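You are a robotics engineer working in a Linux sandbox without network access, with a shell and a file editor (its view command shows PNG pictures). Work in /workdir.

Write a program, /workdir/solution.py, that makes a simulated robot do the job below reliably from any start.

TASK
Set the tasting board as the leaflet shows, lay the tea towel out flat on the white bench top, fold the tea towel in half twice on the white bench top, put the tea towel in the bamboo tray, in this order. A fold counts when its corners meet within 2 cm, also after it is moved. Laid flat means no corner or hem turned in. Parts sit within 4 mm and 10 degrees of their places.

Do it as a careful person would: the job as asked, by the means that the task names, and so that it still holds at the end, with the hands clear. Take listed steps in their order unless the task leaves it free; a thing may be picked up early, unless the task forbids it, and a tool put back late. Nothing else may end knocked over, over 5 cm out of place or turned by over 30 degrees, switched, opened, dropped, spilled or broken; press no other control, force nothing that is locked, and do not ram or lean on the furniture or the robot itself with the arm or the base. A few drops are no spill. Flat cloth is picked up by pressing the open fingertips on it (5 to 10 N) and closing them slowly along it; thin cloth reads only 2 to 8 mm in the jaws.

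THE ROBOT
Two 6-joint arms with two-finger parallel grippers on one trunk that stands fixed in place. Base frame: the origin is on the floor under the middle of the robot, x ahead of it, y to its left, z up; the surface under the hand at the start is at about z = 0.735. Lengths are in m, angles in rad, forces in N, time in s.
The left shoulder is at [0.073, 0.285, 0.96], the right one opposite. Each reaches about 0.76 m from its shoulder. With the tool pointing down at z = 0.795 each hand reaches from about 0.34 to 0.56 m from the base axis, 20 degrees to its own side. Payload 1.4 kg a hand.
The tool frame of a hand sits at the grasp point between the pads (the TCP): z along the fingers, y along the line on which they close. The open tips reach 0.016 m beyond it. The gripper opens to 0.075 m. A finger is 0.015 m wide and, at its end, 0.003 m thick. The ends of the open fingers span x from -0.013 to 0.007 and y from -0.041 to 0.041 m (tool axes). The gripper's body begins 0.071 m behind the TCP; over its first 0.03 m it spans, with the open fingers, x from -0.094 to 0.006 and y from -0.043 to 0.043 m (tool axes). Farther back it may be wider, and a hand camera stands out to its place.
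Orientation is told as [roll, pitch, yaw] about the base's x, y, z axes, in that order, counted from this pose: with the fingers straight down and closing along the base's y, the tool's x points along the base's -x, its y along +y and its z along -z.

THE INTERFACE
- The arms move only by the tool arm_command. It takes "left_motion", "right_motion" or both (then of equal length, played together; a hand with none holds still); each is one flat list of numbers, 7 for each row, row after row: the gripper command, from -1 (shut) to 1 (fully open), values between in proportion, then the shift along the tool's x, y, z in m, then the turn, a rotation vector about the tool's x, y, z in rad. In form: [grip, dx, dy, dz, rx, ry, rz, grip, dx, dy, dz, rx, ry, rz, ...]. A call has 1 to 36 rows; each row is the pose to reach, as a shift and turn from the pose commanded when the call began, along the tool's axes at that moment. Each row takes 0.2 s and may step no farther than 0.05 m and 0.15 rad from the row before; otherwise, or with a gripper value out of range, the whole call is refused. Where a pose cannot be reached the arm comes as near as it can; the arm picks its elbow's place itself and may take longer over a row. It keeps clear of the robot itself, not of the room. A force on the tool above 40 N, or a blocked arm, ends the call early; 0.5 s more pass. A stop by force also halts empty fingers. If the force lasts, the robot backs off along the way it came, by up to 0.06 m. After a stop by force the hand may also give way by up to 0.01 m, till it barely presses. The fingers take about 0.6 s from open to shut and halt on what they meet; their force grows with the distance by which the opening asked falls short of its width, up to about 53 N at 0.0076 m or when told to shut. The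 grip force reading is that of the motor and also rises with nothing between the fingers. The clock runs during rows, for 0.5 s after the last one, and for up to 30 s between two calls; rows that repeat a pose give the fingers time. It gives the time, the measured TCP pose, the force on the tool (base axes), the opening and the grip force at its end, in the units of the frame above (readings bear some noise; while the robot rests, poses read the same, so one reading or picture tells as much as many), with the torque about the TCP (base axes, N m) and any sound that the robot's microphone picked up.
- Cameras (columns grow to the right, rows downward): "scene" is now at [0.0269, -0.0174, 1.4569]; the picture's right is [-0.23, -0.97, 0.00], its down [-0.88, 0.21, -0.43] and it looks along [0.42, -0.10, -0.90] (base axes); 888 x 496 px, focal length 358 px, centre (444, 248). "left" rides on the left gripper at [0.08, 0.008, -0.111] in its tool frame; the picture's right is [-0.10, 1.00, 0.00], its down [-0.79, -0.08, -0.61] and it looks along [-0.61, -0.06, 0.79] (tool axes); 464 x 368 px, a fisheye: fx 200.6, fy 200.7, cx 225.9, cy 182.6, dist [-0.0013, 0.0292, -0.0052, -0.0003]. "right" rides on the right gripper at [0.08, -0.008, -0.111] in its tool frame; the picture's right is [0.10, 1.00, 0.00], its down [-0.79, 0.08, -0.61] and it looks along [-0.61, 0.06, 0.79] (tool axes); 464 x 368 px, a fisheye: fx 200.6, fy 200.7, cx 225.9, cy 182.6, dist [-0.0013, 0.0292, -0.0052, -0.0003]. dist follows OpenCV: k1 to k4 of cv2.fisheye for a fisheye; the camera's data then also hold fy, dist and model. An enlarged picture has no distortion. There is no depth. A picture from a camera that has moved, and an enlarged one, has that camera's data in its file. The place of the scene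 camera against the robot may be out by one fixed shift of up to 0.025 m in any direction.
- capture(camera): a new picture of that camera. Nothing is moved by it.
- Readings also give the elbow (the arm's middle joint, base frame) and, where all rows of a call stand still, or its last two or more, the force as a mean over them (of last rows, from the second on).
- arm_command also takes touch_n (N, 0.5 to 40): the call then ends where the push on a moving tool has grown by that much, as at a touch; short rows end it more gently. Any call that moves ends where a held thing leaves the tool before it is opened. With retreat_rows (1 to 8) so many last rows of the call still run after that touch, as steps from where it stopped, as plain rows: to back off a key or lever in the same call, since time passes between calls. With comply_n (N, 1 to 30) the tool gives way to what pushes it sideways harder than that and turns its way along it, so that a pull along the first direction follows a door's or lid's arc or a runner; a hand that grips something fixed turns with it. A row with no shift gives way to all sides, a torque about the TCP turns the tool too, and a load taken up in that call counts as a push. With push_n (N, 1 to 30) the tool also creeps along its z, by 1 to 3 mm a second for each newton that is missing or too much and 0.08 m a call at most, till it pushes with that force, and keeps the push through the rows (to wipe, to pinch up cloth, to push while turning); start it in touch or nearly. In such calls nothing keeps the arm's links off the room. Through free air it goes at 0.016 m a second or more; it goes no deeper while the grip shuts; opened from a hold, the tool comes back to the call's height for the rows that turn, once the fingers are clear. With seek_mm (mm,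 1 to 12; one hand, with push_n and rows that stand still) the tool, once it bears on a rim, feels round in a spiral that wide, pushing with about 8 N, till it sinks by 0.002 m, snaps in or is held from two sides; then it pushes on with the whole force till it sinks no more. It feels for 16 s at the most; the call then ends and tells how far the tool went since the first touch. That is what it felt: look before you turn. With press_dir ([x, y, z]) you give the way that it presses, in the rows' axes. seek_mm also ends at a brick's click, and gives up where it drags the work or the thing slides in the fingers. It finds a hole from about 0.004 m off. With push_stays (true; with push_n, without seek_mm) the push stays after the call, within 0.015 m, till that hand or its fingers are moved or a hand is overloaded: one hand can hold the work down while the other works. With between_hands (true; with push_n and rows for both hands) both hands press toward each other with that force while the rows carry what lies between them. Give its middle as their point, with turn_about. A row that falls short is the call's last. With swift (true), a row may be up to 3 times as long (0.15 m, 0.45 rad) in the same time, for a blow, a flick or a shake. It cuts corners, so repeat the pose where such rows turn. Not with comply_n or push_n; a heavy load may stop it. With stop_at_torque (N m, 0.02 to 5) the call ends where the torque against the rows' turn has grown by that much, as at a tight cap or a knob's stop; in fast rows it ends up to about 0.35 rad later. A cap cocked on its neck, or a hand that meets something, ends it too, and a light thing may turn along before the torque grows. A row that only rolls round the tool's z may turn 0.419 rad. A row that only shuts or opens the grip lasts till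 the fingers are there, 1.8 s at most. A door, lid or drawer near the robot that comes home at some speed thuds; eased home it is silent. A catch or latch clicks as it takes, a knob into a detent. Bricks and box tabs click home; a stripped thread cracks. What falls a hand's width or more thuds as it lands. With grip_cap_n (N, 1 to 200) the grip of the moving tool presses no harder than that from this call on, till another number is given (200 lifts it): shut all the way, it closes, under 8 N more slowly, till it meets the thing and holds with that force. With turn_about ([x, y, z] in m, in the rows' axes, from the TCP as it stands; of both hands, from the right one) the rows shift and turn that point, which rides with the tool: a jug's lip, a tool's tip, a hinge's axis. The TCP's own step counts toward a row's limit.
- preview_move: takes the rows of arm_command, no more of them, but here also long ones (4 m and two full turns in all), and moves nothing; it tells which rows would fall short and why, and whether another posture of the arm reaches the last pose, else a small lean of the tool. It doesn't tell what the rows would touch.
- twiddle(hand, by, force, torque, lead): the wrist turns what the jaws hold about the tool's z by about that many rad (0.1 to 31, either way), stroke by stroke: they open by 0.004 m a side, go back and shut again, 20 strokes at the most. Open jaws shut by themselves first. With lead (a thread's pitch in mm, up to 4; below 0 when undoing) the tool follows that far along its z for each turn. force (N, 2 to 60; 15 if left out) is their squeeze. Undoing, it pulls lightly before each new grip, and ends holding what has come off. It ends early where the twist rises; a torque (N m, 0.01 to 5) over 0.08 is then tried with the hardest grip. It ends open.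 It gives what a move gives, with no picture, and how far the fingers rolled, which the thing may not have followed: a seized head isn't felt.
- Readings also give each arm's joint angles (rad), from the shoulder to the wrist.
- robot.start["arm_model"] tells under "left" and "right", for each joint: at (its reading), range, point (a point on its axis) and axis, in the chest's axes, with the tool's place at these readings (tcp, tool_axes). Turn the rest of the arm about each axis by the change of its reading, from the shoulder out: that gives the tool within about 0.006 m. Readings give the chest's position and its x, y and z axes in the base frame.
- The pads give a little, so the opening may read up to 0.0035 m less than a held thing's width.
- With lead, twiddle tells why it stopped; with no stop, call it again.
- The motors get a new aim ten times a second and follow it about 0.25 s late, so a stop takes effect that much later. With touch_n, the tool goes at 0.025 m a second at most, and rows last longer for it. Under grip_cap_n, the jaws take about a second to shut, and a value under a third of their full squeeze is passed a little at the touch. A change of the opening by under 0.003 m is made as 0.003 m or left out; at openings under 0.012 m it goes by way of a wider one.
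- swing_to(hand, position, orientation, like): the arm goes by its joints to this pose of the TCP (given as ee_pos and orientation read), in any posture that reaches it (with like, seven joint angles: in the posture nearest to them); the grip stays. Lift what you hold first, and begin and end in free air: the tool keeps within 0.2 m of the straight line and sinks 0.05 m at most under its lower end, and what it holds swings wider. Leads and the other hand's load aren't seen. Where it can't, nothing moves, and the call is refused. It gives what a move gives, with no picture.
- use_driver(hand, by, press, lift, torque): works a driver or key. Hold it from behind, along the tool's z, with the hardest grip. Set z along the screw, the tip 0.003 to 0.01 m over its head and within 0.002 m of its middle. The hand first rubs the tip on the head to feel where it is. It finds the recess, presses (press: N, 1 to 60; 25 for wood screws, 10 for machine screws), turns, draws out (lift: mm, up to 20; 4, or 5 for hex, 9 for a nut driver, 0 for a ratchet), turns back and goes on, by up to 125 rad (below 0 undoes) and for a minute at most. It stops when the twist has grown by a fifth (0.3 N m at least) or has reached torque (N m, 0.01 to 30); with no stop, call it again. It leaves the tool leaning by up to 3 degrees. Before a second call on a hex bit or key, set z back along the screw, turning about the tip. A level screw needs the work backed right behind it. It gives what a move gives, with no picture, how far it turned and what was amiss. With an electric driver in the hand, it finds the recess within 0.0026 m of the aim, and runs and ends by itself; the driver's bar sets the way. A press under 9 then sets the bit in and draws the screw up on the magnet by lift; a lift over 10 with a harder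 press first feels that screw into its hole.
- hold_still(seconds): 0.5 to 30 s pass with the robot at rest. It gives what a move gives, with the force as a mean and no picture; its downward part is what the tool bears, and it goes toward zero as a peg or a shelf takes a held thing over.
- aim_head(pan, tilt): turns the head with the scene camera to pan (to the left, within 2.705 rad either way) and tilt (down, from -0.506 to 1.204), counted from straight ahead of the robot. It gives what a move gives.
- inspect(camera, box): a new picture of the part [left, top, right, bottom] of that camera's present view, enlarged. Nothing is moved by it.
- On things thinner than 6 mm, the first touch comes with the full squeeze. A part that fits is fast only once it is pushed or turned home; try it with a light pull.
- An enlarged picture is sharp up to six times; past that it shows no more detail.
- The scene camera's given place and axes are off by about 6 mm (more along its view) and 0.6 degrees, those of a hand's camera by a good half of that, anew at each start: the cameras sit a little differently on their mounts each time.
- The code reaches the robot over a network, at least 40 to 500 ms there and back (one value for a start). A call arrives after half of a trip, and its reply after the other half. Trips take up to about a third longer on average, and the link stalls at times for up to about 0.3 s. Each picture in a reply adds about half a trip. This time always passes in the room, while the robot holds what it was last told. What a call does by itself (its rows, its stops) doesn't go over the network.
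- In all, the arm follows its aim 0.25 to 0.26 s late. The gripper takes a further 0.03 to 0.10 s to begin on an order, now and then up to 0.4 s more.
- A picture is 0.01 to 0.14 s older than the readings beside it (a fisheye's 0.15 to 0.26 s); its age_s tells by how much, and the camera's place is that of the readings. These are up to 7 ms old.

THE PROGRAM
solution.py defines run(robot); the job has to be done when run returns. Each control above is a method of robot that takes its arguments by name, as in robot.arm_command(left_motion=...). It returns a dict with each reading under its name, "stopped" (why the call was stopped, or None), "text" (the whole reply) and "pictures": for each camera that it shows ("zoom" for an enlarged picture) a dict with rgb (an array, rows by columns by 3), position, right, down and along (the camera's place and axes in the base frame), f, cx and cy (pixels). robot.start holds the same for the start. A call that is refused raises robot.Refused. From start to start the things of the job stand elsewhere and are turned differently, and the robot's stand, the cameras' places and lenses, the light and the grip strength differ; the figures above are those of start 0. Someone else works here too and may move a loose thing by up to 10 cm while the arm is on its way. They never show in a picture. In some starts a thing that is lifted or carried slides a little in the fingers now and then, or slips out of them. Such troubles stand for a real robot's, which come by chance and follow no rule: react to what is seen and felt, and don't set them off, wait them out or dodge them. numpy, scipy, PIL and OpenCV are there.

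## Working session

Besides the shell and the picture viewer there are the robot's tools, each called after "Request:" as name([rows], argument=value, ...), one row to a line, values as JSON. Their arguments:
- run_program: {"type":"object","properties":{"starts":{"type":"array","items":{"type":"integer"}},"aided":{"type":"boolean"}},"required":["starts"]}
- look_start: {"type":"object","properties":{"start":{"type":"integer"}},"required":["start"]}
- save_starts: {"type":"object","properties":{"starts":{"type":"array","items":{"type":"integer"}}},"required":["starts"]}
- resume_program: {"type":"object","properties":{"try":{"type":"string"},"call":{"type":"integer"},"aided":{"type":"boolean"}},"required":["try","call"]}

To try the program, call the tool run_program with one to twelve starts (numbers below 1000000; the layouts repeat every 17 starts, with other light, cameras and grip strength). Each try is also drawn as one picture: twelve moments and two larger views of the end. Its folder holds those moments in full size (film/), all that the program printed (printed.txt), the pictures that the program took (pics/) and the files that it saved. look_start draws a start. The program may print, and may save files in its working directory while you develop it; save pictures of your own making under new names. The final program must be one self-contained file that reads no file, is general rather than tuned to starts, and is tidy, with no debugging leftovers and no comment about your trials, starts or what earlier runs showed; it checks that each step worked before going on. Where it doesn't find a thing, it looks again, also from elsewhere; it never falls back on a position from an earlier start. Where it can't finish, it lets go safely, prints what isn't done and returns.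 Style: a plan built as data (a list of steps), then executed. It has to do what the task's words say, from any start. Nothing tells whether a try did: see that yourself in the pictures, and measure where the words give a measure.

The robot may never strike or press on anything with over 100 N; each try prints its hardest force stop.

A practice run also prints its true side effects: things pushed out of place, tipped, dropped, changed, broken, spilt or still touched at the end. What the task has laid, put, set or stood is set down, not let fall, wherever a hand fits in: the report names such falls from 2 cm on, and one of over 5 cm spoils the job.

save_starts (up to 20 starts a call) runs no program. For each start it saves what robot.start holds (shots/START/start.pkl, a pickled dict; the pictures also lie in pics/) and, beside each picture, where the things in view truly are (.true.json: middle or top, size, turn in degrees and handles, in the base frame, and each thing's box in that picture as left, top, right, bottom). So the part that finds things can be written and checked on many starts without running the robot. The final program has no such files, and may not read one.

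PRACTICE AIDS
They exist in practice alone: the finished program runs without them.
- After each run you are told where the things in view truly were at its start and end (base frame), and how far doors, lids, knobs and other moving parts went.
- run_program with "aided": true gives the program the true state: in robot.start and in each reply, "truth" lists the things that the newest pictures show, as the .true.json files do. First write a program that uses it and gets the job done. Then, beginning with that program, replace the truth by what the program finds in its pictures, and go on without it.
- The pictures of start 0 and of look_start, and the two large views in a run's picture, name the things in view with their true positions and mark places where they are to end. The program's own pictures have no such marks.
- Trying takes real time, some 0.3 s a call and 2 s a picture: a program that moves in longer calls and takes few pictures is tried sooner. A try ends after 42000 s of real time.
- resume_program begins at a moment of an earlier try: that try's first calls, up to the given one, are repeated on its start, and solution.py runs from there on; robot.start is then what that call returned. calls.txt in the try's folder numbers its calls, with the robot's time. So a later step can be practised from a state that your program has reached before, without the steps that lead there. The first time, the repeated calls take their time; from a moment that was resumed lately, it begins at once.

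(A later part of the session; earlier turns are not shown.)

```bash
cd /workdir; cat src/i_hands.py
```

```text
# ---------------------------------------------------------------- holding cloth

LAYER = 0.0018  # what a pinched layer reads in the jaws
BACK = 0.006  # how far a pinch goes back inward as it is set down
SLIP = 1.05  # how much farther the fingers turn than the towel that they press on
LOWEST_VIEW = 0.055  # a camera nearer to the bench than this sees the towel too nearly edge-on
MOST_STRAY = 0.022  # a sighting that puts a hand farther than this from its usual offset is mistaken
HOLDING_BALLS = hand_balls(0.02)
CLOTH_LEANS = (0.0, 0.12, 0.25, 0.38, 0.5, 0.62, 0.72, 0.8)
MORE_DIP = (0.0, -0.04, 0.03)  # for the first, second and third try at a pinch

# A place to pinch: the spot between the open fingertips, the way from the inner finger to the outer one, the opening,
# what a turn from the best way costs, how much farther inward the hand stands when it is shut, the angle by which the
# outer finger is the lower one, the opening at which the fingers stop pressing, and the range of layers for a good hold.
Nip = namedtuple("Nip", "spot way opening cost slide dip gathered bite", defaults=(0.0, 0.0, 0.0, 0.0, (0.35, np.inf)))
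Pinch = namedtuple("Pinch", "ease nip tool")


def tips_at(point, R):
    """The tool's pose with the lowest edge of its fingertips at a point."""
    return Pose(np.asarray(point, float) - tips_of(Pose(np.zeros(3), R)), R)


def tips_of(pose):
    return pose([0.0065 * np.clip(-4 * pose.R[2, 0], -1, 1), 0, TIP])


def when_shut(nip, tool):
    return tool.shifted(at(-nip.slide * nip.way, 0))


def pinch_options(job, room, hand, nips):
    """The ways for a hand to pinch at one of these nips, the best first."""
    balls, options = hand_balls(nips[0].opening), []
    for nip, half, lean in itertools.product(nips, (0, np.pi), CLOTH_LEANS):
        yaw, dip = wrap(bearing(nip.way) + np.pi / 2 + half), nip.dip + (nip.dip > 0) * MORE_DIP[job.misses[hand] % 3]
        tool = tips_at(at(nip.spot, BENCH_Z + 0.001), rot(at(dip * across(nip.way), 0)) @ tool_axes(yaw, lean))
        reach = min(job.rig.slack(hand, tool), job.rig.slack(hand, when_shut(nip, tool)) if nip.slide else np.inf)
        reach = min(reach, job.rig.slack(hand, tool.shifted(0.05 * UP)) + 0.15) / 0.6 if reach > 0 else 0.0
        clear = room.gap(tool, balls) / 0.012 if reach > 0 else 0.0
        if clear > 0.1:
            cost = 0.4 * lean ** 2 + nip.cost + 0.12 * abs(wrap(yaw - facing_out(hand, nip.spot)))
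            cost += sum(0.3 for who, tried in job.failed
                        if who == hand and norm(tried.p - tool.p) < 0.015 and norm(rotvec(tried.R.T @ tool.R)) < 0.2)
            options.append(Pinch(min(reach, clear, 1.0) - cost, nip, tool))
    return sorted(options, key=lambda option: -option.ease)


def plan_pinches(job, nips, tray_open=False, spare=0.0):
    """The best pinches among these nips (by hand) that leave the arms room for each other; None if there are none."""
    if not all(nips.values()):
        return None
    room, balls = Room(job.blocks(tray_open=tray_open)), hand_balls(0.05)
    options = [pinch_options(job, room, hand, each)[:24] for hand, each in nips.items()]
    best = (-np.inf, None)
    for choice in sorted(itertools.product(*options), key=lambda pinches: -sum(each.ease for each in pinches)):
        ease, pinches = sum(each.ease for each in choice), dict(zip(nips, choice))
        if ease <= best[0]:
            break
        gap = 1.0 if len(choice) == 1 else job.rig.gap({hand: each.tool for hand, each in pinches.items()}, balls) - spare
        if 0.004 < gap < 1 and choice[0].nip.slide:
            gap = min(gap, job.rig.gap({hand: when_shut(each.nip, each.tool) for hand, each in pinches.items()}, HOLDING_BALLS))
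        if gap > 0.004:
            best = max(best, (ease - 30 * max(0.025 - gap, 0), pinches), key=lambda option: option[0])
    return best[1]


def ease_of(pinches):
    return min(each.ease for each in pinches.values()) if pinches else -9.0


def can_pinch(job, pinches):
    """Whether the robot would bring the hands to these pinches and let them press."""
    return job.rig.can_go({hand: job.way_to(hand, each.tool) + [each.tool.shifted(by * UP) for by in (0.04, 0.0, -0.02)]
                           for hand, each in pinches.items()})


def checked_pinches(job, nips, **options):
    """The best pinches among these nips that the robot would make; None if there are none."""
    for _ in range(4):
        pinches = plan_pinches(job, nips, **options)
        if not pinches or can_pinch(job, pinches):
            return pinches
        alone = [hand for hand, each in pinches.items() if not can_pinch(job, {hand: each})]
        job.failed += [(hand, pinches[hand].tool) for hand in alone or pinches]
    return None


def easiest_pinch(job, nips, **options):
    """The best pinch among these nips for either hand, with the other one out of the way; None if there is none."""
    hands = sorted(SIDES, key=lambda hand: -ease_of(plan_pinches(job, {hand: nips}, **options)))
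    for hand in hands:
        job.park([OTHER[hand]])
        pinches = checked_pinches(job, {hand: nips}, **options)
        if pinches:
            return pinches
    return None


def camera_height(tool):
    return tool([0.08, 0, -0.111])[2] - BENCH_Z


def lies_low(job, cloth):
    """Whether the towel is folded or nearly spread out, and not in a heap."""
    return bool(job.folds) or cloth.area > 0.7 * TOWEL_SIDE ** 2


def sight_cloth(job, hand, cloth, spot, shift, tilt=0.0):
    """Sets a hand right by the towel's outline round a spot, as both cameras see it; a flat towel also tells its tilt."""
    if camera_height(job.rig.pose(hand)) < LOWEST_VIEW:
        return
    reach, tilt = (0.32, tilt) if lies_low(job, cloth) else (0.08, 0.0)
    view, edge, known = job.hand_view(hand), cloth.edge_near(spot, reach), upright(at(spot, cloth.chart.z))
    hidden = job.finger_mask(hand, view) + opened((view.light < 0.3) & ~is_cloth(view), 2)
    fit = fit_pose([view], lambda eye, _: [edge], known, [*shift, tilt, tilt, 0.015], [0.014, 0.009, 0.005, 0.003],
                   [hidden], near=0.002)
    dbg("cloth seen", hand, (fit.pose.p - known.p) * 1e3, np.degrees(rotvec(fit.pose.R)), fit.share)
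    if fit.share > 0.45 and norm((job.stray(hand) + known.p - fit.pose.p)[:2]) < MOST_STRAY:
        job.rig.register(hand, [view], fit.pose, known)
        job.twists[hand] += [job.rig.twist[hand]] * (tilt > 0)
        job.rig.twist[hand] = np.median(job.twists[hand], 0)


def find_fingertip(view, clouds, expected):
    """How far a fingertip stands from where it is thought to be in a picture from above, and how well it shows.

    The hand is given as clouds of points round its parts, that finger first."""
    tip = clouds[0][:4].mean(0)
    chart = Chart(tip, 0.05, 0.0005, tip[2])
    finger, hand = (chart.draw(view, view.covered(parts, 0)) > 0.5 for parts in (clouds[:1], clouds))
    near = norm(chart.points - tip) < 0.016
    inside, around = finger & near, ~hand & near
    if not inside.any() or around.sum() < 0.42 * near.sum():
        return np.zeros(3), 0.0
    brightest = min(np.percentile(chart.draw(view, view.light)[finger], 40) + 0.22, 0.6)
    dark = chart.draw(view, (view.teal < 0.78 * np.percentile(view.teal, 90)) & (view.light < brightest) & ~is_wood(view))
    score = cv2.filter2D(dark, -1, inside / inside.sum() - around / around.sum())
    stray = norm((chart.points - tip - expected)[..., :2]) / MOST_STRAY
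    column, row = cv2.minMaxLoc(score - 0.3 * stray ** 2)[3]
    return at(chart.place([column, row]) - tip[:2], 0), score[row, column] * (stray[row, column] < 1)


def sight_tips(job, hand):
    """Sets a hand right by its nearer fingertip as the scene camera sees it; False if that doesn't show."""
    rig, tool = job.rig, job.rig.pose(hand)
    fingers = [tool(cloud) for cloud in finger_clouds(rig.width(hand) - 0.002)]  # the rim mirrors the towel
    finger = min(fingers, key=lambda each: norm(each[0] - job.scene.pose.p))
    body = tool(list(itertools.product((-0.094, 0.006), (-0.043, 0.043), (-0.071, -0.1))))
    view = rig.zoom("scene", job.scene, finger[0] + 0.06 * np.concatenate([np.eye(3), -np.eye(3)]))
    shift, score = find_fingertip(view, [finger, body], -job.stray(hand))
    dbg("tip seen", hand, shift * 1e3, score, (job.stray(hand) + shift) * 1e3)
    if score > 0.7:
        rig.offset[hand] = rig.offset[hand] + shift
    return score > 0.7


def sight_close(job, hand, cloth, spot, height_slack):
    """Sets a hand right that is close over the towel."""
    if not (lies_low(job, cloth) and sight_tips(job, hand)):
        sight_cloth(job, hand, cloth, spot, [0.005, 0.005, height_slack])


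def tune(job, hand):
    """Has a hand look at the tray or the board, unless it has been set right by one of them."""
    if hand in job.offsets:
        return
    slab = min((slab for slab in (job.tray, job.board) if slab), key=lambda s: norm((s.p - shoulder(hand))[:2]))
    yaw = facing_out(hand, slab.p)
    pose = Pose(at(slab.p[:2] - 0.06 * heading(yaw), 0.87), tool_axes(yaw, 0.1))
    job.come_to({hand: drawn_in(job.rig, hand, pose, 0.4)}, 0.05)
    view = job.hand_view(hand)
    if slab is job.tray:
        job.sight_tray(hand, view)
    else:
        job.sight_board(hand, view, job.on_board())


def push_on(rig, ways, **options):
    """Moves hands through poses, going on where the robot stops because cloth has left the fingers."""
    for _ in range(4):
        try:
            return rig.move(ways, **options)
        except Stopped as stop:
            if "left the" not in str(stop):
                raise
        hand, way = next(iter(ways.items()))
        passed = np.argmin([norm(pose.p - rig.pose(hand).p) for pose in way])
        ways = {hand: way[min(passed + 1, len(way) - 1):] for hand, way in ways.items()}
        options["pace"] = np.min(options.get("pace", 0.03))
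    raise Trouble("the cloth keeps catching on the fingers")


def sweep(rig, shifts, opening, rows):
    """Opens or shuts fingers that press on the cloth while the hands shift along it."""
    starts, done = {hand: (rig.reading(hand), rig.lead(hand), rig.opening[hand]) for hand in shifts}, 0
    for _ in range(4):
        try:
            return rig.play(rig.spaced({
                hand: [(rig.ahead(hand, pose.shifted(share * at(shifts[hand], 0)), lead), width + share * (opening - width))
                       for share in np.arange(done + 1, rows + 1) / rows] for hand, (pose, lead, width) in starts.items()}))
        except Stopped as stop:
            if "left the" not in str(stop):
                raise
        share = min((rig.width(hand) - width) / (opening - width or 1.0) for hand, (_, _, width) in starts.items())
        done = int(np.clip(share * rows, done, rows - 1))
    raise Trouble("the cloth keeps catching on the fingers")


def come_over(job, cloth, pinches):
    """Brings hands over their pinches, and sets them right by the towel."""
    rig = job.rig
    opening = max(each.nip.opening for each in pinches.values())
    for hand in pinches:
        rig.offset[hand] = rig.offset[hand] - job.stray(hand)
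    job.come_to({hand: drawn_in(rig, hand, each.tool.shifted(max(0.035, 0.095 - camera_height(each.tool)) * UP), 0.05)
                 for hand, each in pinches.items()}, opening)
    for hand, each in pinches.items():
        if each.nip.opening < opening:
            rig.grip([hand], each.nip.opening)
        sight_cloth(job, hand, cloth, each.nip.spot, [0.007, 0.007, 0.003], 0.01)


def press_on(job, cloth, pinches, force, within, layers=1):
    """Sets the fingertips down on the towel by eye, within so much of their spots, and presses."""
    rig = job.rig
    come_over(job, cloth, pinches)
    push_on(rig, {hand: [each.tool.shifted(0.018 * UP)] for hand, each in pinches.items()}, pace=0.012)
    for hand, each in pinches.items():
        spot, tool, bias = each.nip.spot, each.tool.shifted(0.001 * (layers - 1) * UP), np.zeros(3)
        for more in (2, 1, 0):
            for _ in range(4):
                rig.settle(hand, tool.shifted(bias + (0.006 + 0.002 * layers) * UP))
                sight_close(job, hand, cloth, spot, 0.002)
                dbg("hover", hand, (rig.pose(hand).p - tool.p - bias) * 1e3)
                if norm((rig.pose(hand).p - tool.p - bias)[:2]) < within:
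                    break
            rig.settle(hand, rig.pose(hand).at_height(tool.p[2]), sink=True, press=force)
            sunk = tool.p[2] - rig.pose(hand).p[2]
            if rig.state[hand + "_contact_force"][2] > 4:
                rig.offset[hand] = rig.offset[hand] + sunk * UP
            sight_close(job, hand, cloth, spot, 0.0005)
            miss = at(rig.pose(hand).p - tool.p, 0)
            dbg("pressed", hand, sunk * 1e3, (rig.pose(hand).p - tool.p) * 1e3, rig.state[hand + "_contact_force"])
            if not more or abs(miss[:2] @ each.nip.way) < 1.2 * within and norm(miss) < 2 * within:
                break
            bias = bias - 0.5 * miss
            push_on(rig, {hand: [rig.pose(hand).shifted(0.008 * UP)]})
    dbg("TRUE", "pressed")


def pinch(job, cloth, pinches, force, within, layers=1):
    """Presses the open fingertips on the towel, shuts them along it and lifts them a little."""
    rig = job.rig
    job.failed += [(hand, each.tool) for hand, each in pinches.items()]
    press_on(job, cloth, pinches, force, within, layers)
    slides = {hand: each.nip.slide * each.nip.way for hand, each in pinches.items()}
    job.outer = {hand: np.sign(each.tool.R[:2, 1] @ each.nip.way) for hand, each in pinches.items() if each.nip.slide}
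    gathered = min(each.nip.gathered for each in pinches.values())
    sweep(rig, {hand: -slide for hand, slide in slides.items()}, gathered, 12)
    if gathered:
        dbg("TRUE", "gathered", [job.hand_view(h) and 0 for h in pinches])
        push_on(rig, {hand: [rig.pose(hand)] for hand in pinches}, opening=0.0)
    rig.grip(pinches, 0.0, rows=2, grip_cap_n=200)
    dbg("TRUE", "shut")
    for hand in pinches:
        job.misses[hand] = (job.misses[hand] + 1) * (rig.width(hand) < 0.35 * LAYER)
    if not all(each.nip.bite[0] < rig.width(hand) / LAYER < each.nip.bite[1] for hand, each in pinches.items()):
        if gathered:
            push_on(rig, {hand: [rig.pose(hand)] for hand in pinches}, press=0.6 * force)
        sweep(rig, {hand: 1.2 * slide for hand, slide in slides.items()}, max(each.nip.opening for each in pinches.values()), 8)
        dbg("TRUE", "undone")
        lift_off(job, pinches)
        raise Trouble("the fingers didn't get a good hold of the towel")
    job.turned_over = False
    for hand in pinches:
        job.offsets[hand].append(rig.offset[hand])
    haul(job, {hand: [rig.pose(hand).shifted(0.015 * UP)] for hand in pinches}, pace=0.008)
    dbg("TRUE", "lifted")
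    del job.failed[-len(pinches):]


def haul(job, ways, **options):
    """Moves hands that hold the towel, and checks that they still do."""
    push_on(job.rig, ways, **options)
    if min(job.rig.width(hand) for hand in ways) < 0.35 * LAYER:
        raise Trouble("the fingers don't hold the towel")


HOLDING_TRIALS = sorted((abs(tilt) + 2 * abs(turn), tilt, turn)
                        for tilt in np.arange(-4, 12) * 0.12 for turn in np.arange(-5, 6) * 0.25)


def holding_at(job, room, hand, point, R):
    """The strain and the pose of a hand with its fingertips at a point and axes as like R as the arm can have them."""
    now, out, best = job.rig.pose(hand), facing_out(hand, point), (np.inf, None)
    axis, rolled = -at(across(heading(out)), 0), wrap(tool_yaw(now) - facing_out(hand, now.p))
    rolled += wrap(tool_yaw(Pose(point, R)) - out - rolled)
    too_far = rolled - np.clip(rolled, -2.2, 2.2)  # the wrist can't roll on round the back
    for cost, tilt, turn in HOLDING_TRIALS:
        if cost >= best[0]:
            break
        pose = tips_at(point, rot(axis * tilt) @ rot(UP * (turn - too_far)) @ R)
        cost += 3 * max(0.5 - job.rig.slack(hand, pose), 0)
        if cost < best[0]:
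            low = (pose(HOLDING_BALLS[:, :3])[:, 2] - HOLDING_BALLS[:, 3])[HOLDING_BALLS[:, 2] < -0.04].min()
            cost += 150 * (max(0.012 - room.gap(pose, HOLDING_BALLS), 0) + max(BENCH_Z + 0.014 - low, 0))
            best = min(best, (cost, pose), key=lambda option: option[0])
    return best[0] + 2 * abs(too_far), best[1]


def along(job, points, axes):
    """Ways (by hand) for fingertips that go through points, with axes like these."""
    room = Room(job.blocks(tray_open=True))
    return {hand: [holding_at(job, room, hand, point, axes[hand])[1] for point in points[hand]] for hand in points}


def release(job, slides, opening):
    """Opens the fingers as they slide on, and lifts them clear."""
    rig = job.rig
    push_on(rig, {hand: [rig.pose(hand).shifted(at(slide, 0))] for hand, slide in slides.items()}, opening=opening, pace=0.008)
    rig.grip(slides, opening, rows=2)
    dbg("TRUE", "opened")
    lift_off(job, slides)


def lift_off(job, hands):
    rig, job.outer = job.rig, {}
    up = {hand: job.over(hand, rig.pose(hand), rig.pose(hand).p[2] + 0.05, 0.02) for hand in hands}
    push_on(rig, {hand: [up[hand], aside] for hand, aside in job.parted(up).items()}, pace=0.015)


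def free_stroke(job, hand, shift, opening):
    """As much of a level shift as a hand has room and reach for."""
    room, balls, pose = Room(job.blocks(tray_open=True)), hand_balls(opening), job.rig.pose(hand)
    return next((by for by in np.linspace(at(shift, 0), 0, 12)
                 if room.gap(pose.shifted(by), balls) > 0.004 and job.rig.slack(hand, pose.shifted(by)) > 0), np.zeros(3))


def smooth_out(job, hands, opening, onward):
    """Undoes the pinches: presses them on the bench and opens the fingers as they stroke outward and draw the towel on."""
    rig = job.rig
    outward = {hand: job.outer[hand] * unit(rig.pose(hand).R[:2, 1]) for hand in hands}
    down = {hand: rig.pose(hand).shifted(at(-BACK * way, BENCH_Z + 0.001 - tips_of(rig.pose(hand))[2]))
            for hand, way in outward.items()}
    rig.move({hand: [pose] for hand, pose in down.items()}, pace=0.007, then_press=5.0)
    dbg("TRUE", "down")
    sweep(rig, {hand: free_stroke(job, hand, (opening / 2 + BACK + 0.004) * way + onward, opening)
                for hand, way in outward.items()}, opening, 8)
    dbg("TRUE", "opened")
    lift_off(job, outward)


def upper_side(pose):
    """The way from the lower finger of a tilted hand to the upper one."""
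    return pose.R[:, 1] * np.clip(pose.R[2, 1] / 0.2, -1, 1)


def slip_out(job, hands, steps, opening):
    """Lifts the upper finger of tilted hands off the towel and draws the lower one out from under it, by these steps."""
    rig = job.rig
    push_on(rig, {hand: [rig.pose(hand).shifted(upper_side(rig.pose(hand)) * opening / 2)] for hand in hands},
            opening=opening, pace=0.004)
    rig.grip(hands, opening, rows=3)
    dbg("TRUE", "opened")
    poses = {hand: rig.pose(hand) for hand in hands}
    push_on(rig, along(job, {hand: tips_of(pose) + np.array(steps) for hand, pose in poses.items()},
                       {hand: pose.R for hand, pose in poses.items()}), pace=0.01)
    dbg("TRUE", "out")
    lift_off(job, hands)


def sliding_way(tool, middle, shift, turn):
    """The poses that shift a tool, then turn it about the towel's middle; both at once would tip it onto one finger."""
    shares = ((0.5, 0.0), (1.0, 0.0), (1.0, 0.25), (1.0, 0.5), (1.0, 0.75), (1.0, 1.0))
    return [upright(at(middle + moved * shift, 0), turned * SLIP * turn) @ tool.shifted(at(-middle, 0)) for moved, turned in shares]


def slide_towel(job, cloth, layers, turn, goal):
    """Presses the open fingertips on the towel's middle, slides that to a goal and turns it; or by half, if need be."""
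    rig, room, balls, box = job.rig, Room(job.blocks(tray_open=True)), hand_balls(FULL_OPENING), cloth.box()
    middle, long = cloth.core(0.03), np.argmax(sides_of(box))
    nips = [Nip(middle, heading(bearing(box[long - 3] - box[long]) + angle), FULL_OPENING, 0.3 * abs(angle))
            for angle in np.arange(-1, 3) * np.pi / 4]
    options = []
    for hand in SIDES:
        for each, share in itertools.product(pinch_options(job, room, hand, nips), (1.0, 0.5)):
            way = sliding_way(each.tool, middle, share * (goal - cloth.middle), share * turn)
            ease = min(min(rig.slack(hand, pose) / 0.6, room.gap(pose, balls) / 0.012) for pose in way)
            options.append((min(ease, 1.0) + each.ease + 3 * share if ease > 0 else -np.inf, hand, each, way, share * turn))
    ease, hand, each, way, turn = max(options, key=lambda option: option[0], default=[-np.inf] * 5)
    if ease == -np.inf:
        raise Trouble("the towel's middle is out of reach")
    dbg("slide", hand, ease, turn, middle, way[-1].p, tool_yaw(each.tool))
    press_on(job, cloth, {hand: each}, 7.0, 0.012, layers)
    for poses, force in ((way[:2], 6.0), (way[2:], 12.0)):
        push_on(rig, {hand: [pose.at_height(rig.pose(hand).p[2]) for pose in poses]}, pace=0.01, turn=0.08, press=force)
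        dbg("TRUE", "slid", rig.state[hand + "_contact_force"], rig.state[hand + "_moment"])
    lift_off(job, [hand])
    job.folds, job.turned_over = [heading(bearing(way) + turn) for way in job.folds], False


def step_finger(job, hand, level, way, dip, finger, opening):
    """Tilts a hand that presses on the towel by a dip from its level axes, then moves the outer (1) or inner (-1) finger."""
    rig, R = job.rig, rot(at(dip * across(way), 0)) @ level
    for width in (rig.opening[hand], opening):
        shift = at(finger * (width - rig.opening[hand]) / 2 * way, 0)
        push_on(rig, {hand: [tips_at(tips_of(rig.pose(hand)) + shift, R)]}, opening=width, pace=0.004, turn=0.05, press=9.0)
```

```bash
cd /workdir; cat src/j_towel.py
```

```text
# ---------------------------------------------------------------- laying the towel out flat

INSET = 0.011  # how far inside the towel's edge the fingertips stand
CORNER_OPENINGS, HEM_OPENING = (0.041, 0.048), 0.043
CORNER_DIP, HEM_DIP = 0.015, 0.025  # how much the hand tilts so that the finger which gathers the cloth bears on it
STRIP = 0.024  # how far from the hem the outer fingers stand when the towel is taken by it
SWEEP = 0.07  # the pace at which a hanging hem meets the bench, so that it bends away behind even if it is curled
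SKIM = 0.06  # how much the hand tilts so that the finger which irons a corner passes just over the towel
ARCH_SPANS, ARCH = (0.024, 0.031, 0.038, 0.045), 0.0055  # the openings from which the fingers arch a corner, and by how much
RIDGE = 0.004  # how much more a hem may fall short once it has been pulled out as far as it goes
HIGHEST_TIPS = np.array([0.012, 0.018, 0.018, 0.012])  # a near corner that stands higher would hook under in the fold
SPLAY = 0.028  # how far the fingers go inward as they come down on a raised hem
DRAW_ON = 0.015  # how far the towel is drawn on as it is let go
LEAST_APART = 0.16  # how far the hands keep apart while the towel hangs from them
FAR_SIDE, NEAR_SIDE = 1, 3


def look_at_towel(job, layers=1):
    view = job.survey()
    points = cloth_points(view, job.bench)
    close = job.rig.zoom("scene", view, np.concatenate([points + 0.03 * way for way in (*np.eye(3), *-np.eye(3))]))
    dbg("TRUE", "look")
    return Cloth(close, points, BENCH_Z + 0.001 * layers)


def border_of(corners):
    return np.concatenate([np.linspace(a, b, 6, endpoint=False) for a, b in zip(corners, np.roll(corners, -1, 0))])


def choose_place(job):
    """The pose for the flat towel that has the most room round it and its corners in easy reach."""
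    room, half = Room(job.blocks()), TOWEL_SIDE / 2
    rim = border_of(SQUARE * half)
    run_up = np.linspace([half + 0.07, -half], [half + 0.07, half], 6)

    def cost(place):
        border, corners = place(lifted(rim, 0.0)), place(lifted(SQUARE * half, 0.0))
        reach = norm((corners - [shoulder(hand) for hand in ("right", "right", "left", "left")])[:, :2])
        shortfalls = [0.08 - room.distance(border).min(), 0.04 - room.distance(place(lifted(run_up, 0.0))).min(),
                      0.06 + beyond_edge(job.bench, BENCH_HALF, corners).max(), 0.3 - corners[:, 0].min(),
                      reach.max() - 0.52, 0.1 * abs(place.yaw)]
        return np.maximum(shortfalls, 0) ** 2 @ [1.5, 0.5, 2, 1, 1, 1]

    return min((upright([x, y, BENCH_Z], yaw) for x in np.arange(0.36, 0.52, 0.01) for y in np.arange(-0.2, 0.4, 0.015)
                for yaw in np.arange(-4, 5) * 0.1), key=cost)


def corner_nips(cloth, opening, point, along_edge, along_side):
    """The nips with the outer finger in a corner, from the directions of the edge to be held and of the other one."""
    outer, nips, side = cloth.inset(point, INSET), [], np.sign(cross(along_edge, along_side))
    for angle in np.arange(-1, 8) * np.pi / 12 + 0.05:
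        inward = heading(bearing(along_edge) + side * angle)
        if cloth.depth_at(outer + np.outer([0.5, 1], opening * inward)).min() > 0.6 * INSET:
            nips.append(Nip(outer + opening / 2 * inward, -inward, opening, 0.9 * abs(angle - np.pi / 4), opening / 2, CORNER_DIP))
    return nips


def on_creases(job, cloth, *corners):
    """On how many of the towel's likely creases these corners lie together."""
    return sum(min((corner.point - cloth.middle) @ way for corner in corners) > 0.02
               for way, area in job.creases if cloth.area < area)


def pair_worth(job, cloth, a, b):
    """How likely two corners, b next along the outline from a, are the ends of one hem."""
    apart = norm(a.point - b.point)
    length = min(apart / TOWEL_SIDE, 1.0) if apart < 1.12 * TOWEL_SIDE else 0.3
    trust = (a.trust + 0.1) * (b.trust + 0.1) * 0.1 ** on_creases(job, cloth, a, b)
    return trust * length / (1 + min(cloth.bow(a, b) / 0.04, 1.5))


def choose_corners(job, cloth, opening, doubt):
    """Pinches at the two corners that promise to open the towel most; None if no two are in reach.

    Doubt mixes the choice up."""
    corners = [corner._replace(trust=corner.trust * math.exp(doubt * job.chance.normal())) for corner in cloth.corners()]
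    pairs = sorted(itertools.permutations(corners, 2), key=lambda pair: -pair_worth(job, cloth, *pair))
    best = (0.0, None)
    for a, b in pairs[:14]:
        worth = pair_worth(job, cloth, a, b)
        if worth < best[0]:
            break
        nips = [corner_nips(cloth, opening, a.point, a.ahead, a.back), corner_nips(cloth, opening, b.point, b.back, b.ahead)]
        for hands, edge in ((("left", "right"), a.point - b.point), (("right", "left"), b.point - a.point)):
            turn = abs(wrap(bearing(edge) - np.pi / 2))
            pinches = plan_pinches(job, dict(zip(hands, nips))) if turn < 1.75 else None
            merit = worth * np.clip(ease_of(pinches) + 0.5 - 0.25 * turn, 0.05, 1.0)
            if pinches and merit > best[0] and can_pinch(job, pinches):
                best = (merit, pinches, a.trust, b.trust)
    dbg("pair", best[0], *best[2:], *[(h, p.nip.spot.round(3).tolist(), round(tool_yaw(p.tool), 2), round(p.ease, 2)) for h, p in (best[1] or {}).items()])
    return best[1]


def shake_out(job, cloth, layers):
    """Lifts the towel with one hand, by a loose corner if it can, and trails it down across its place."""
    place, room, opening = job.place, Room(job.blocks(tray_open=True)), max(CORNER_OPENINGS)
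    nips = [nip._replace(cost=nip.cost + 0.5 * (1 - corner.trust) + 0.6 * on_creases(job, cloth, corner))
            for corner in cloth.corners() for nip in corner_nips(cloth, opening, corner.point, corner.ahead, corner.back)]
    nips += [Nip(cloth.core(0.04), heading(angle), opening, 1.5, opening / 2, CORNER_DIP) for angle in np.arange(4) * np.pi / 4]
    pinches = easiest_pinch(job, nips, tray_open=True)
    if not pinches:
        raise Trouble("no hand reaches the towel")
    pinch(job, cloth, pinches, 7.0, 0.005, layers)
    job.creases, job.mended = [], {}
    (hand, (_, nip, tool)), = pinches.items()
    way, out = job.outer[hand] * place.R[:2, 1], facing_out(hand, nip.spot)
    turn, top = wrap(tool_yaw(tool) - out) + wrap(out - place.yaw), place.p[:2] - 0.14 * way
    steps = [(nip.spot + share * (top - nip.spot), rise, (1 - share) * turn)
             for share, rise in ((0.0, 0.1), (0.15, 0.25), (0.55, 0.36), (1.0, 0.38))]
    steps += [(top + by * way, rise, 0.0) for by, rise in ((0.14, 0.19), (0.24, 0.05), (0.27, 0.02))]
    haul(job, {hand: [holding_at(job, room, hand, at(point, BENCH_Z + rise), tool_axes(place.yaw + angle, 0.1))[1]
                      for point, rise, angle in steps]})
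    dbg("TRUE", "laid")
    smooth_out(job, [hand], opening, DRAW_ON * way)


def held_edge(points):
    """The middle between the hands' points, and the way from the right one to the left one."""
    return (points["left"] + points["right"]) / 2, (points["left"] - points["right"])[:2]


def side_by_side(job, middles, edge, axes):
    """Ways for the hands that hold the ends of an edge; they turn toward parallel where they would come too close."""
    room, ways = Room(job.blocks(tray_open=True)), {hand: [] for hand in SIDES}
    toe = {hand: wrap(bearing(R[:, 1]) - bearing(edge)) for hand, R in axes.items()}
    for middle in middles:
        trials = ({hand: holding_at(job, room, hand, middle + side / 2 * at(edge, 0), rot(-UP * share * toe[hand]) @ axes[hand])[1]
                   for hand, side in SIDES.items()} for share in (0.0, 0.25, 0.5, 0.75, 1.0))
        tried = []
        for poses in trials:
            tried.append((job.rig.gap(poses, HOLDING_BALLS), poses))
            if tried[-1][0] > 0.008:
                break
        for hand, pose in max(tried, key=lambda trial: trial[0])[1].items():
            ways[hand].append(pose)
    return ways


def lift_by_edge(job, pinches, high, turn):
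    """Lifts the held edge till its middle is at a point, turning it on the way; gives the hands' axes there."""
    middle, edge = held_edge({hand: tips_of(job.rig.pose(hand)) for hand in SIDES})
    ways = {hand: [] for hand in SIDES}
    for share, rise in ((0.05, 0.25), (0.25, 0.6), (0.6, 0.9), (1.0, 1.0)):
        spin, point = rot(UP * turn * share), middle + (high - middle) * [share, share, rise]
        apart = max(norm(edge), min(norm(edge) + 0.12 * rise, LEAST_APART))
        step = side_by_side(job, [point], spin @ at(apart * unit(edge), 0), {hand: spin @ pinches[hand].tool.R for hand in SIDES})
        ways = {hand: way + step[hand] for hand, way in ways.items()}
    haul(job, ways)
    return {hand: way[-1].R for hand, way in ways.items()}


def hang_up(job, cloth, pinches):
    """Lifts the towel by two corners and stretches it between them over its place.

    Gives the turn that this took, and how far the hands are apart."""
    rig, place = job.rig, job.place
    pinch(job, cloth, pinches, 7.0, 0.005)
    job.creases, job.mended = [], {}
    _, edge = held_edge({hand: tips_of(rig.pose(hand)) for hand in SIDES})
    turn, high = wrap(bearing(place.R[:, 1]) - bearing(edge)), at(place.p, BENCH_Z + 1.08 * TOWEL_SIDE)
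    axes, apart = lift_by_edge(job, pinches, high, turn), max(norm(edge), LEAST_APART)
    for wanted in np.arange(apart + 0.012, 1.4 * TOWEL_SIDE, 0.02):
        haul(job, side_by_side(job, [high], wanted * place.R[:, 1], axes), pace=0.01)
        apart = norm(tips_of(rig.pose("left")) - tips_of(rig.pose("right")))
        if wanted - apart > 0.012:
            break
    dbg("TRUE", "hung", apart)
    return turn, max(apart - 0.003, LEAST_APART)


def trail_down(job, pinches, turn, apart, goal, way, length):
    """Lays the hanging towel down, going this way, till the fingertips are at a goal with so much of it behind them."""
    room, end = Room(job.blocks()), goal[2] - BENCH_Z
    axes = {hand: rot(UP * turn) @ tool_axes(tool_yaw(pinches[hand].tool), 0.1) for hand in SIDES}
    for run_up in length + np.arange(0.065, 0.01, -0.01):
        steps = ((run_up, length + 0.035), (run_up - 0.1, length - 0.035), (0.45 * length + 0.01, 0.45 * length + 0.01),
                 (0.04, end + 0.015), (0.0, end))
        ways = side_by_side(job, [at(goal - back * way, BENCH_Z + rise) for back, rise in steps], apart * job.place.R[:, 1], axes)
        if min(room.gap(poses[0], HOLDING_BALLS) for poses in ways.values()) > 0.012:
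            break
    haul(job, {hand: poses[:1] for hand, poses in ways.items()}, pace=0.02)
    job.rig.grip(SIDES, 0.0, rows=5)
    dbg("TRUE", "ready", [job.rig.pose(h).R[:, 2].round(2).tolist() for h in SIDES])
    haul(job, {hand: poses[1:] for hand, poses in ways.items()}, pace=[SWEEP, 0.045, 0.035, 0.02], turn=0.25)
    dbg("TRUE", "laid")


def lay_out(job, cloth, pinches, inset):
    """Lifts the towel by two corners, so far inside them, and lays it down again with the same face up."""
    middle, edge = held_edge({hand: each.nip.spot for hand, each in pinches.items()})
    way, opening = job.place.R[:, 0] * np.sign(cross(edge, cloth.middle - middle)), pinches["left"].nip.opening
    turn, apart = hang_up(job, cloth, pinches)
    outward = np.mean([rot(UP * turn) @ at(each.nip.way, 0) for each in pinches.values()], 0)
    length = TOWEL_SIDE - inset - opening * np.clip(outward @ way, 0, 1)
    goal = job.place.p + (length - TOWEL_SIDE / 2 - DRAW_ON) * way + (inset + 0.004 + BACK) * UP
    trail_down(job, pinches, turn, apart, goal, way, length)
    smooth_out(job, SIDES, opening, DRAW_ON * way[:2])
    job.creases = [(way[:2], 1.15 * cloth.area)]


def hem_pinches(job, cloth, square):
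    """Pinches at both ends of the near hem that close across it, and how far the outer fingers are from it."""
    middles, hem = middles_of(square), unit(square[3] - square[0])
    out = unit(middles[NEAR_SIDE] - middles[FAR_SIDE])
    for inset in (STRIP, STRIP + 0.014):
        spot = cloth.edge_toward(square.mean(0), out) - (inset + HEM_OPENING / 2) * out
        reach = {hand: min(norm(cloth.edge_toward(finger, side * hem) - finger)
                           for finger in spot + np.outer([-0.5, 0.5], HEM_OPENING * out)) for hand, side in SIDES.items()}
        nips = {hand: [Nip(spot + (reach[hand] - by) * side * hem, out, HEM_OPENING, 15 * (by - INSET), HEM_OPENING / 2, HEM_DIP)
                       for by in (INSET, INSET + 0.015)] for hand, side in SIDES.items()}
        pinches = checked_pinches(job, nips) if min(reach.values()) > 0.11 else None
        if pinches:
            return pinches, inset
    return None, None


def turn_over(job, cloth, pinches, inset):
    """Lifts the towel by its near hem and lays it down the other way up, so that what was tucked under lies on top."""
    way, length = job.place.R[:, 0], TOWEL_SIDE - inset - HEM_OPENING
    near = job.place(lifted(SQUARE[[0, 3]] * TOWEL_SIDE / 2, 0.0))
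    closer = np.clip(min(-0.01 - beyond_edge(job.bench, BENCH_HALF, near).max(), near[:, 0].min() - 0.255), 0, 0.06)
    goal = job.place.p + (length - TOWEL_SIDE / 2 - closer) * way + 0.009 * UP
    trail_down(job, pinches, *hang_up(job, cloth, pinches), goal, way, length)
    release(job, {hand: 0.02 * way for hand in SIDES}, 0.02)
    job.turned_over = True


def iron(job, cloth, gap, layers=1):
    """Takes the curl out of a corner.

    One finger pins the towel while the other strokes out over the corner, in steps; at each it arches the cloth a little."""
    rig, wide, narrow = job.rig, 0.07, 0.013
    pin = max(0.06, 2.2 * gap.cut + 0.02)
    pinches = easiest_pinch(job, [Nip(gap.point - (pin - wide / 2) * way, way, wide, abs(angle), (wide - narrow) / 2, -SKIM)
                                  for angle in (-0.4, -0.2, 0.0, 0.2, 0.4) for way in [heading(bearing(gap.way) + angle)]])
    for hand, (ease, nip, tool) in (pinches or {}).items():
        start = nip._replace(spot=nip.spot - nip.slide * nip.way, opening=narrow)
        press_on(job, cloth, {hand: Pinch(ease, start, when_shut(nip, tool))}, 7.0, 0.003, layers)
        level = rot(at(SKIM * across(nip.way), 0)) @ tool.R
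        step_finger(job, hand, level, nip.way, -SKIM, 1, min(pin - 0.018, wide))
        dbg("TRUE", "stroked")
        step_finger(job, hand, level, nip.way, SKIM, -1, ARCH_SPANS[0])
        dbg("TRUE", "ironed", ARCH)
        for span in ARCH_SPANS:
            if span > rig.opening[hand]:
                step_finger(job, hand, level, nip.way, -1.5 * SKIM, 1, span)
            step_finger(job, hand, level, nip.way, 0.0, 1, span - ARCH)
            dbg("TRUE", "crimp", job.hand_view(hand) and 0)
        lift_off(job, [hand])


def pull_hem(job, cloth, gap):
    """Pins the towel with one hand; the other comes down on a raised hem with an inward stroke that splays it, and pulls."""
    rig, out = job.rig, at(gap.way, 0)
    crest = job.scene.on_level(job.scene.project(at(gap.point - gap.size * gap.way, BENCH_Z)), BENCH_Z + 0.012)[:2]
    half = ((gap.point - crest) @ gap.way + SPLAY - 0.012) / 2
    pull = [Nip(crest + (half - SPLAY) * gap.way, across(gap.way), FULL_OPENING)]
    pin = [Nip(gap.point - 0.26 * gap.way, heading(bearing(across(gap.way)) + angle), FULL_OPENING, 0.3 * abs(angle))
           for angle in (-0.8, -0.4, 0.0, 0.4, 0.8)]
    puller = max(SIDES, key=lambda hand: ease_of(plan_pinches(job, {hand: pull, OTHER[hand]: pin}, spare=half)))
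    pinches = checked_pinches(job, {puller: pull, OTHER[puller]: pin}, spare=half)
    if not pinches:
        return
    down = {hand: each.tool.shifted(-half * out * (hand == puller)) for hand, each in pinches.items()}
    come_over(job, cloth, pinches)
    for hand in SIDES:
        above = down[hand].shifted(0.021 * UP + SPLAY * out * (hand == puller))
        push_on(rig, {hand: [above]}, pace=0.012)
        sight_close(job, hand, cloth, pinches[hand].nip.spot, 0.002)
        rig.settle(hand, above)
    dbg("TRUE", "above", puller, (rig.pose(puller).p - down[puller].p) * 1e3)
    push_on(rig, {hand: [pose] for hand, pose in down.items()}, pace=0.004, then_press=7.0)
    dbg("TRUE", "splayed", (rig.pose(puller).p - down[puller].p) * 1e3)
    push_on(rig, {puller: [rig.pose(puller).shifted(free_stroke(job, puller, 2 * half * gap.way, FULL_OPENING))]},
            pace=0.005, press=7.0)
    dbg("TRUE", "pulled", (rig.pose(puller).p - down[puller].p) * 1e3, 2e3 * half, [rig.state[h + "_contact_force"] for h in SIDES])
    lift_off(job, SIDES)


def flaws_among(gaps, leeway):
    """By the number of a gap that tells of a corner or a hem that is turned in: how large the flaw is."""
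    corners = {number: gap.cut for number, gap in enumerate(gaps[:4]) if gap.cut > 0.0085 + leeway / 4 or gap.size > 0.02 + leeway}
    return corners | {number: gap.size for number, gap in enumerate(gaps) if number >= 4 and gap.size > 0.01 + leeway}


def corner_heights(job, cloth, square):
    """How high the hands' cameras show the corners' tips to stand."""
    pinches = checked_pinches(job, crease_nips(FIRST_FOLD, middles_of(square)[[0, 2]]))
    if not pinches:
        return np.zeros(4)
    come_over(job, cloth, pinches)
    right, left = job.hand_view("right"), job.hand_view("left")
    heights = np.array([cloth.tip_height(corner, view) for corner, view in zip(square, (right, right, left, left))])
    dbg("HEIGHTS", heights * 1e3, square.round(3).tolist())
    return heights


def mend(job, cloth, gaps, flaws, tries):
    """Pulls out a hem or irons a corner, so many times or while that gains; False if there is nothing to try."""
    for number, size in sorted(flaws.items(), key=lambda flaw: (flaw[0] < 4, -flaw[1])):
        before = job.mended.setdefault(number, [])
        if 0.008 < size < 0.042 and (len(before) < tries or size < min(before) - 0.004):
            before.append(size)
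            dbg("MEND", number, size)
            (iron if number < 4 else pull_hem)(job, cloth, gaps[number])
            return True
    return False


def lay_anew(job, cloth, square):
    """Lifts the towel and lays it down again: by a hem if its square is known, else by two corners, else by one."""
    on_tray = job.tray and np.mean(beyond_edge(job.tray, TRAY_HALF, lifted(cloth.line, BENCH_Z)) < 0) > 0.4
    setbacks = 6 if on_tray or len(job.creases) > 1 else job.setbacks % 7
    job.lays, job.setbacks = job.lays + 1, job.setbacks + 1
    pinches, inset = hem_pinches(job, cloth, square) if square is not None and setbacks < 3 else (None, None)
    if pinches:
        dbg("LAY", "lay_out" if job.turned_over else "turn_over", inset)
        (lay_out if job.turned_over else turn_over)(job, cloth, pinches, inset)
    elif setbacks < 6 and (pinches := choose_corners(job, cloth, CORNER_OPENINGS[job.lays % 2], 0.1 * min(job.lays - 1, 4))):
        dbg("LAY", "lay_out", INSET)
        lay_out(job, cloth, pinches, INSET)
    else:
        dbg("LAY", "shake", on_tray)
        shake_out(job, cloth, 8 if on_tray else 2)
    job.setbacks = 0


def spread(job):
    """Lays the towel out flat: by two corners till it is open, then by a hem, over and back, till nothing is turned in."""
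    for hand in SIDES:
        tune(job, hand)
    job.creases, job.folds = [(way, 0.75 * TOWEL_SIDE ** 2) for way in job.folds] or job.creases, []
    while job.has_time():
        cloth, job.place, turned = look_at_towel(job), choose_place(job), job.turned_over
        if cloth.area < (0.65 if turned else 0.8) * TOWEL_SIDE ** 2:
            lay_anew(job, cloth, None)
            continue
        square, leeway = cloth.square(job.place.yaw, FAR_SIDE if turned else None), min(0.0002 * job.lays, 0.004)
        gaps = cloth.gaps(square)
        dbg("GAPS", turned, *[f"{g.size * 1e3:.0f}/{g.cut * 1e3:.0f}" for g in gaps[:4]], *["|" + ",".join(f"{g.size * 1e3:.0f}" for g in gaps[k:k + 3]) for k in (4, 7, 10, 13)], cloth.area / TOWEL_SIDE ** 2)
        flaws = {number: size for number, size in flaws_among(gaps, leeway).items() if number in (0, 3) or not turned}
        worst = max(gap.size for gap in gaps)
        if (worst < 0.05 or turned) and mend(job, cloth, gaps, flaws, 1):
            continue
        if not turned and not flaws_among(gaps, leeway + RIDGE):
            heights = corner_heights(job, cloth, square)
            if mend(job, cloth, gaps, {number: height for number, height in enumerate(heights) if height > 0.009}, 2):
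                continue
            if (heights < HIGHEST_TIPS + leeway).all():
                job.creases, job.lays, job.curled_end = [], 0, 1.0 if heights[1] > heights[2] else -1.0
                return
        lay_anew(job, cloth, square if worst < (0.11 if turned else 0.06) else None)
    raise Undone("the towel doesn't come out flat")


def put_cloth_down(job, hands):
    """Lowers whatever these hands still hold of the towel onto the bench, and lets it go."""
    rig = job.rig
    holding = [hand for hand in hands if rig.width(hand) > 0.35 * LAYER and rig.pose(hand).p[2] > BENCH_Z + 0.05]
    if len(holding) == 1:
        empty = OTHER[holding[0]]
        rig.grip([empty], 0.036)
        job.park([empty])
    if holding:
        tips = {hand: tips_of(rig.pose(hand)) for hand in holding}
        middle = sum(tips.values()) / len(tips)
        over = at(job.place.p + 0.05 * job.place.R[:, 0], max(middle[2], BENCH_Z + 0.1))
        down = at(job.place.p - 0.07 * job.place.R[:, 0], BENCH_Z + 0.02)
        points = {hand: [p + at(tip - middle, 0) for p in (over, (over + down) / 2, down)] for hand, tip in tips.items()}
        push_on(rig, along(job, points, {hand: tool_axes(tool_yaw(rig.pose(hand)), 0.1) for hand in holding}))
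    holding = holding or hands
    if all(hand in job.outer and rig.pose(hand).p[2] < BENCH_Z + 0.06 for hand in holding):
        smooth_out(job, holding, HEM_OPENING, np.zeros(2))
    else:
        release(job, {hand: np.zeros(2) for hand in holding}, 0.036)
```

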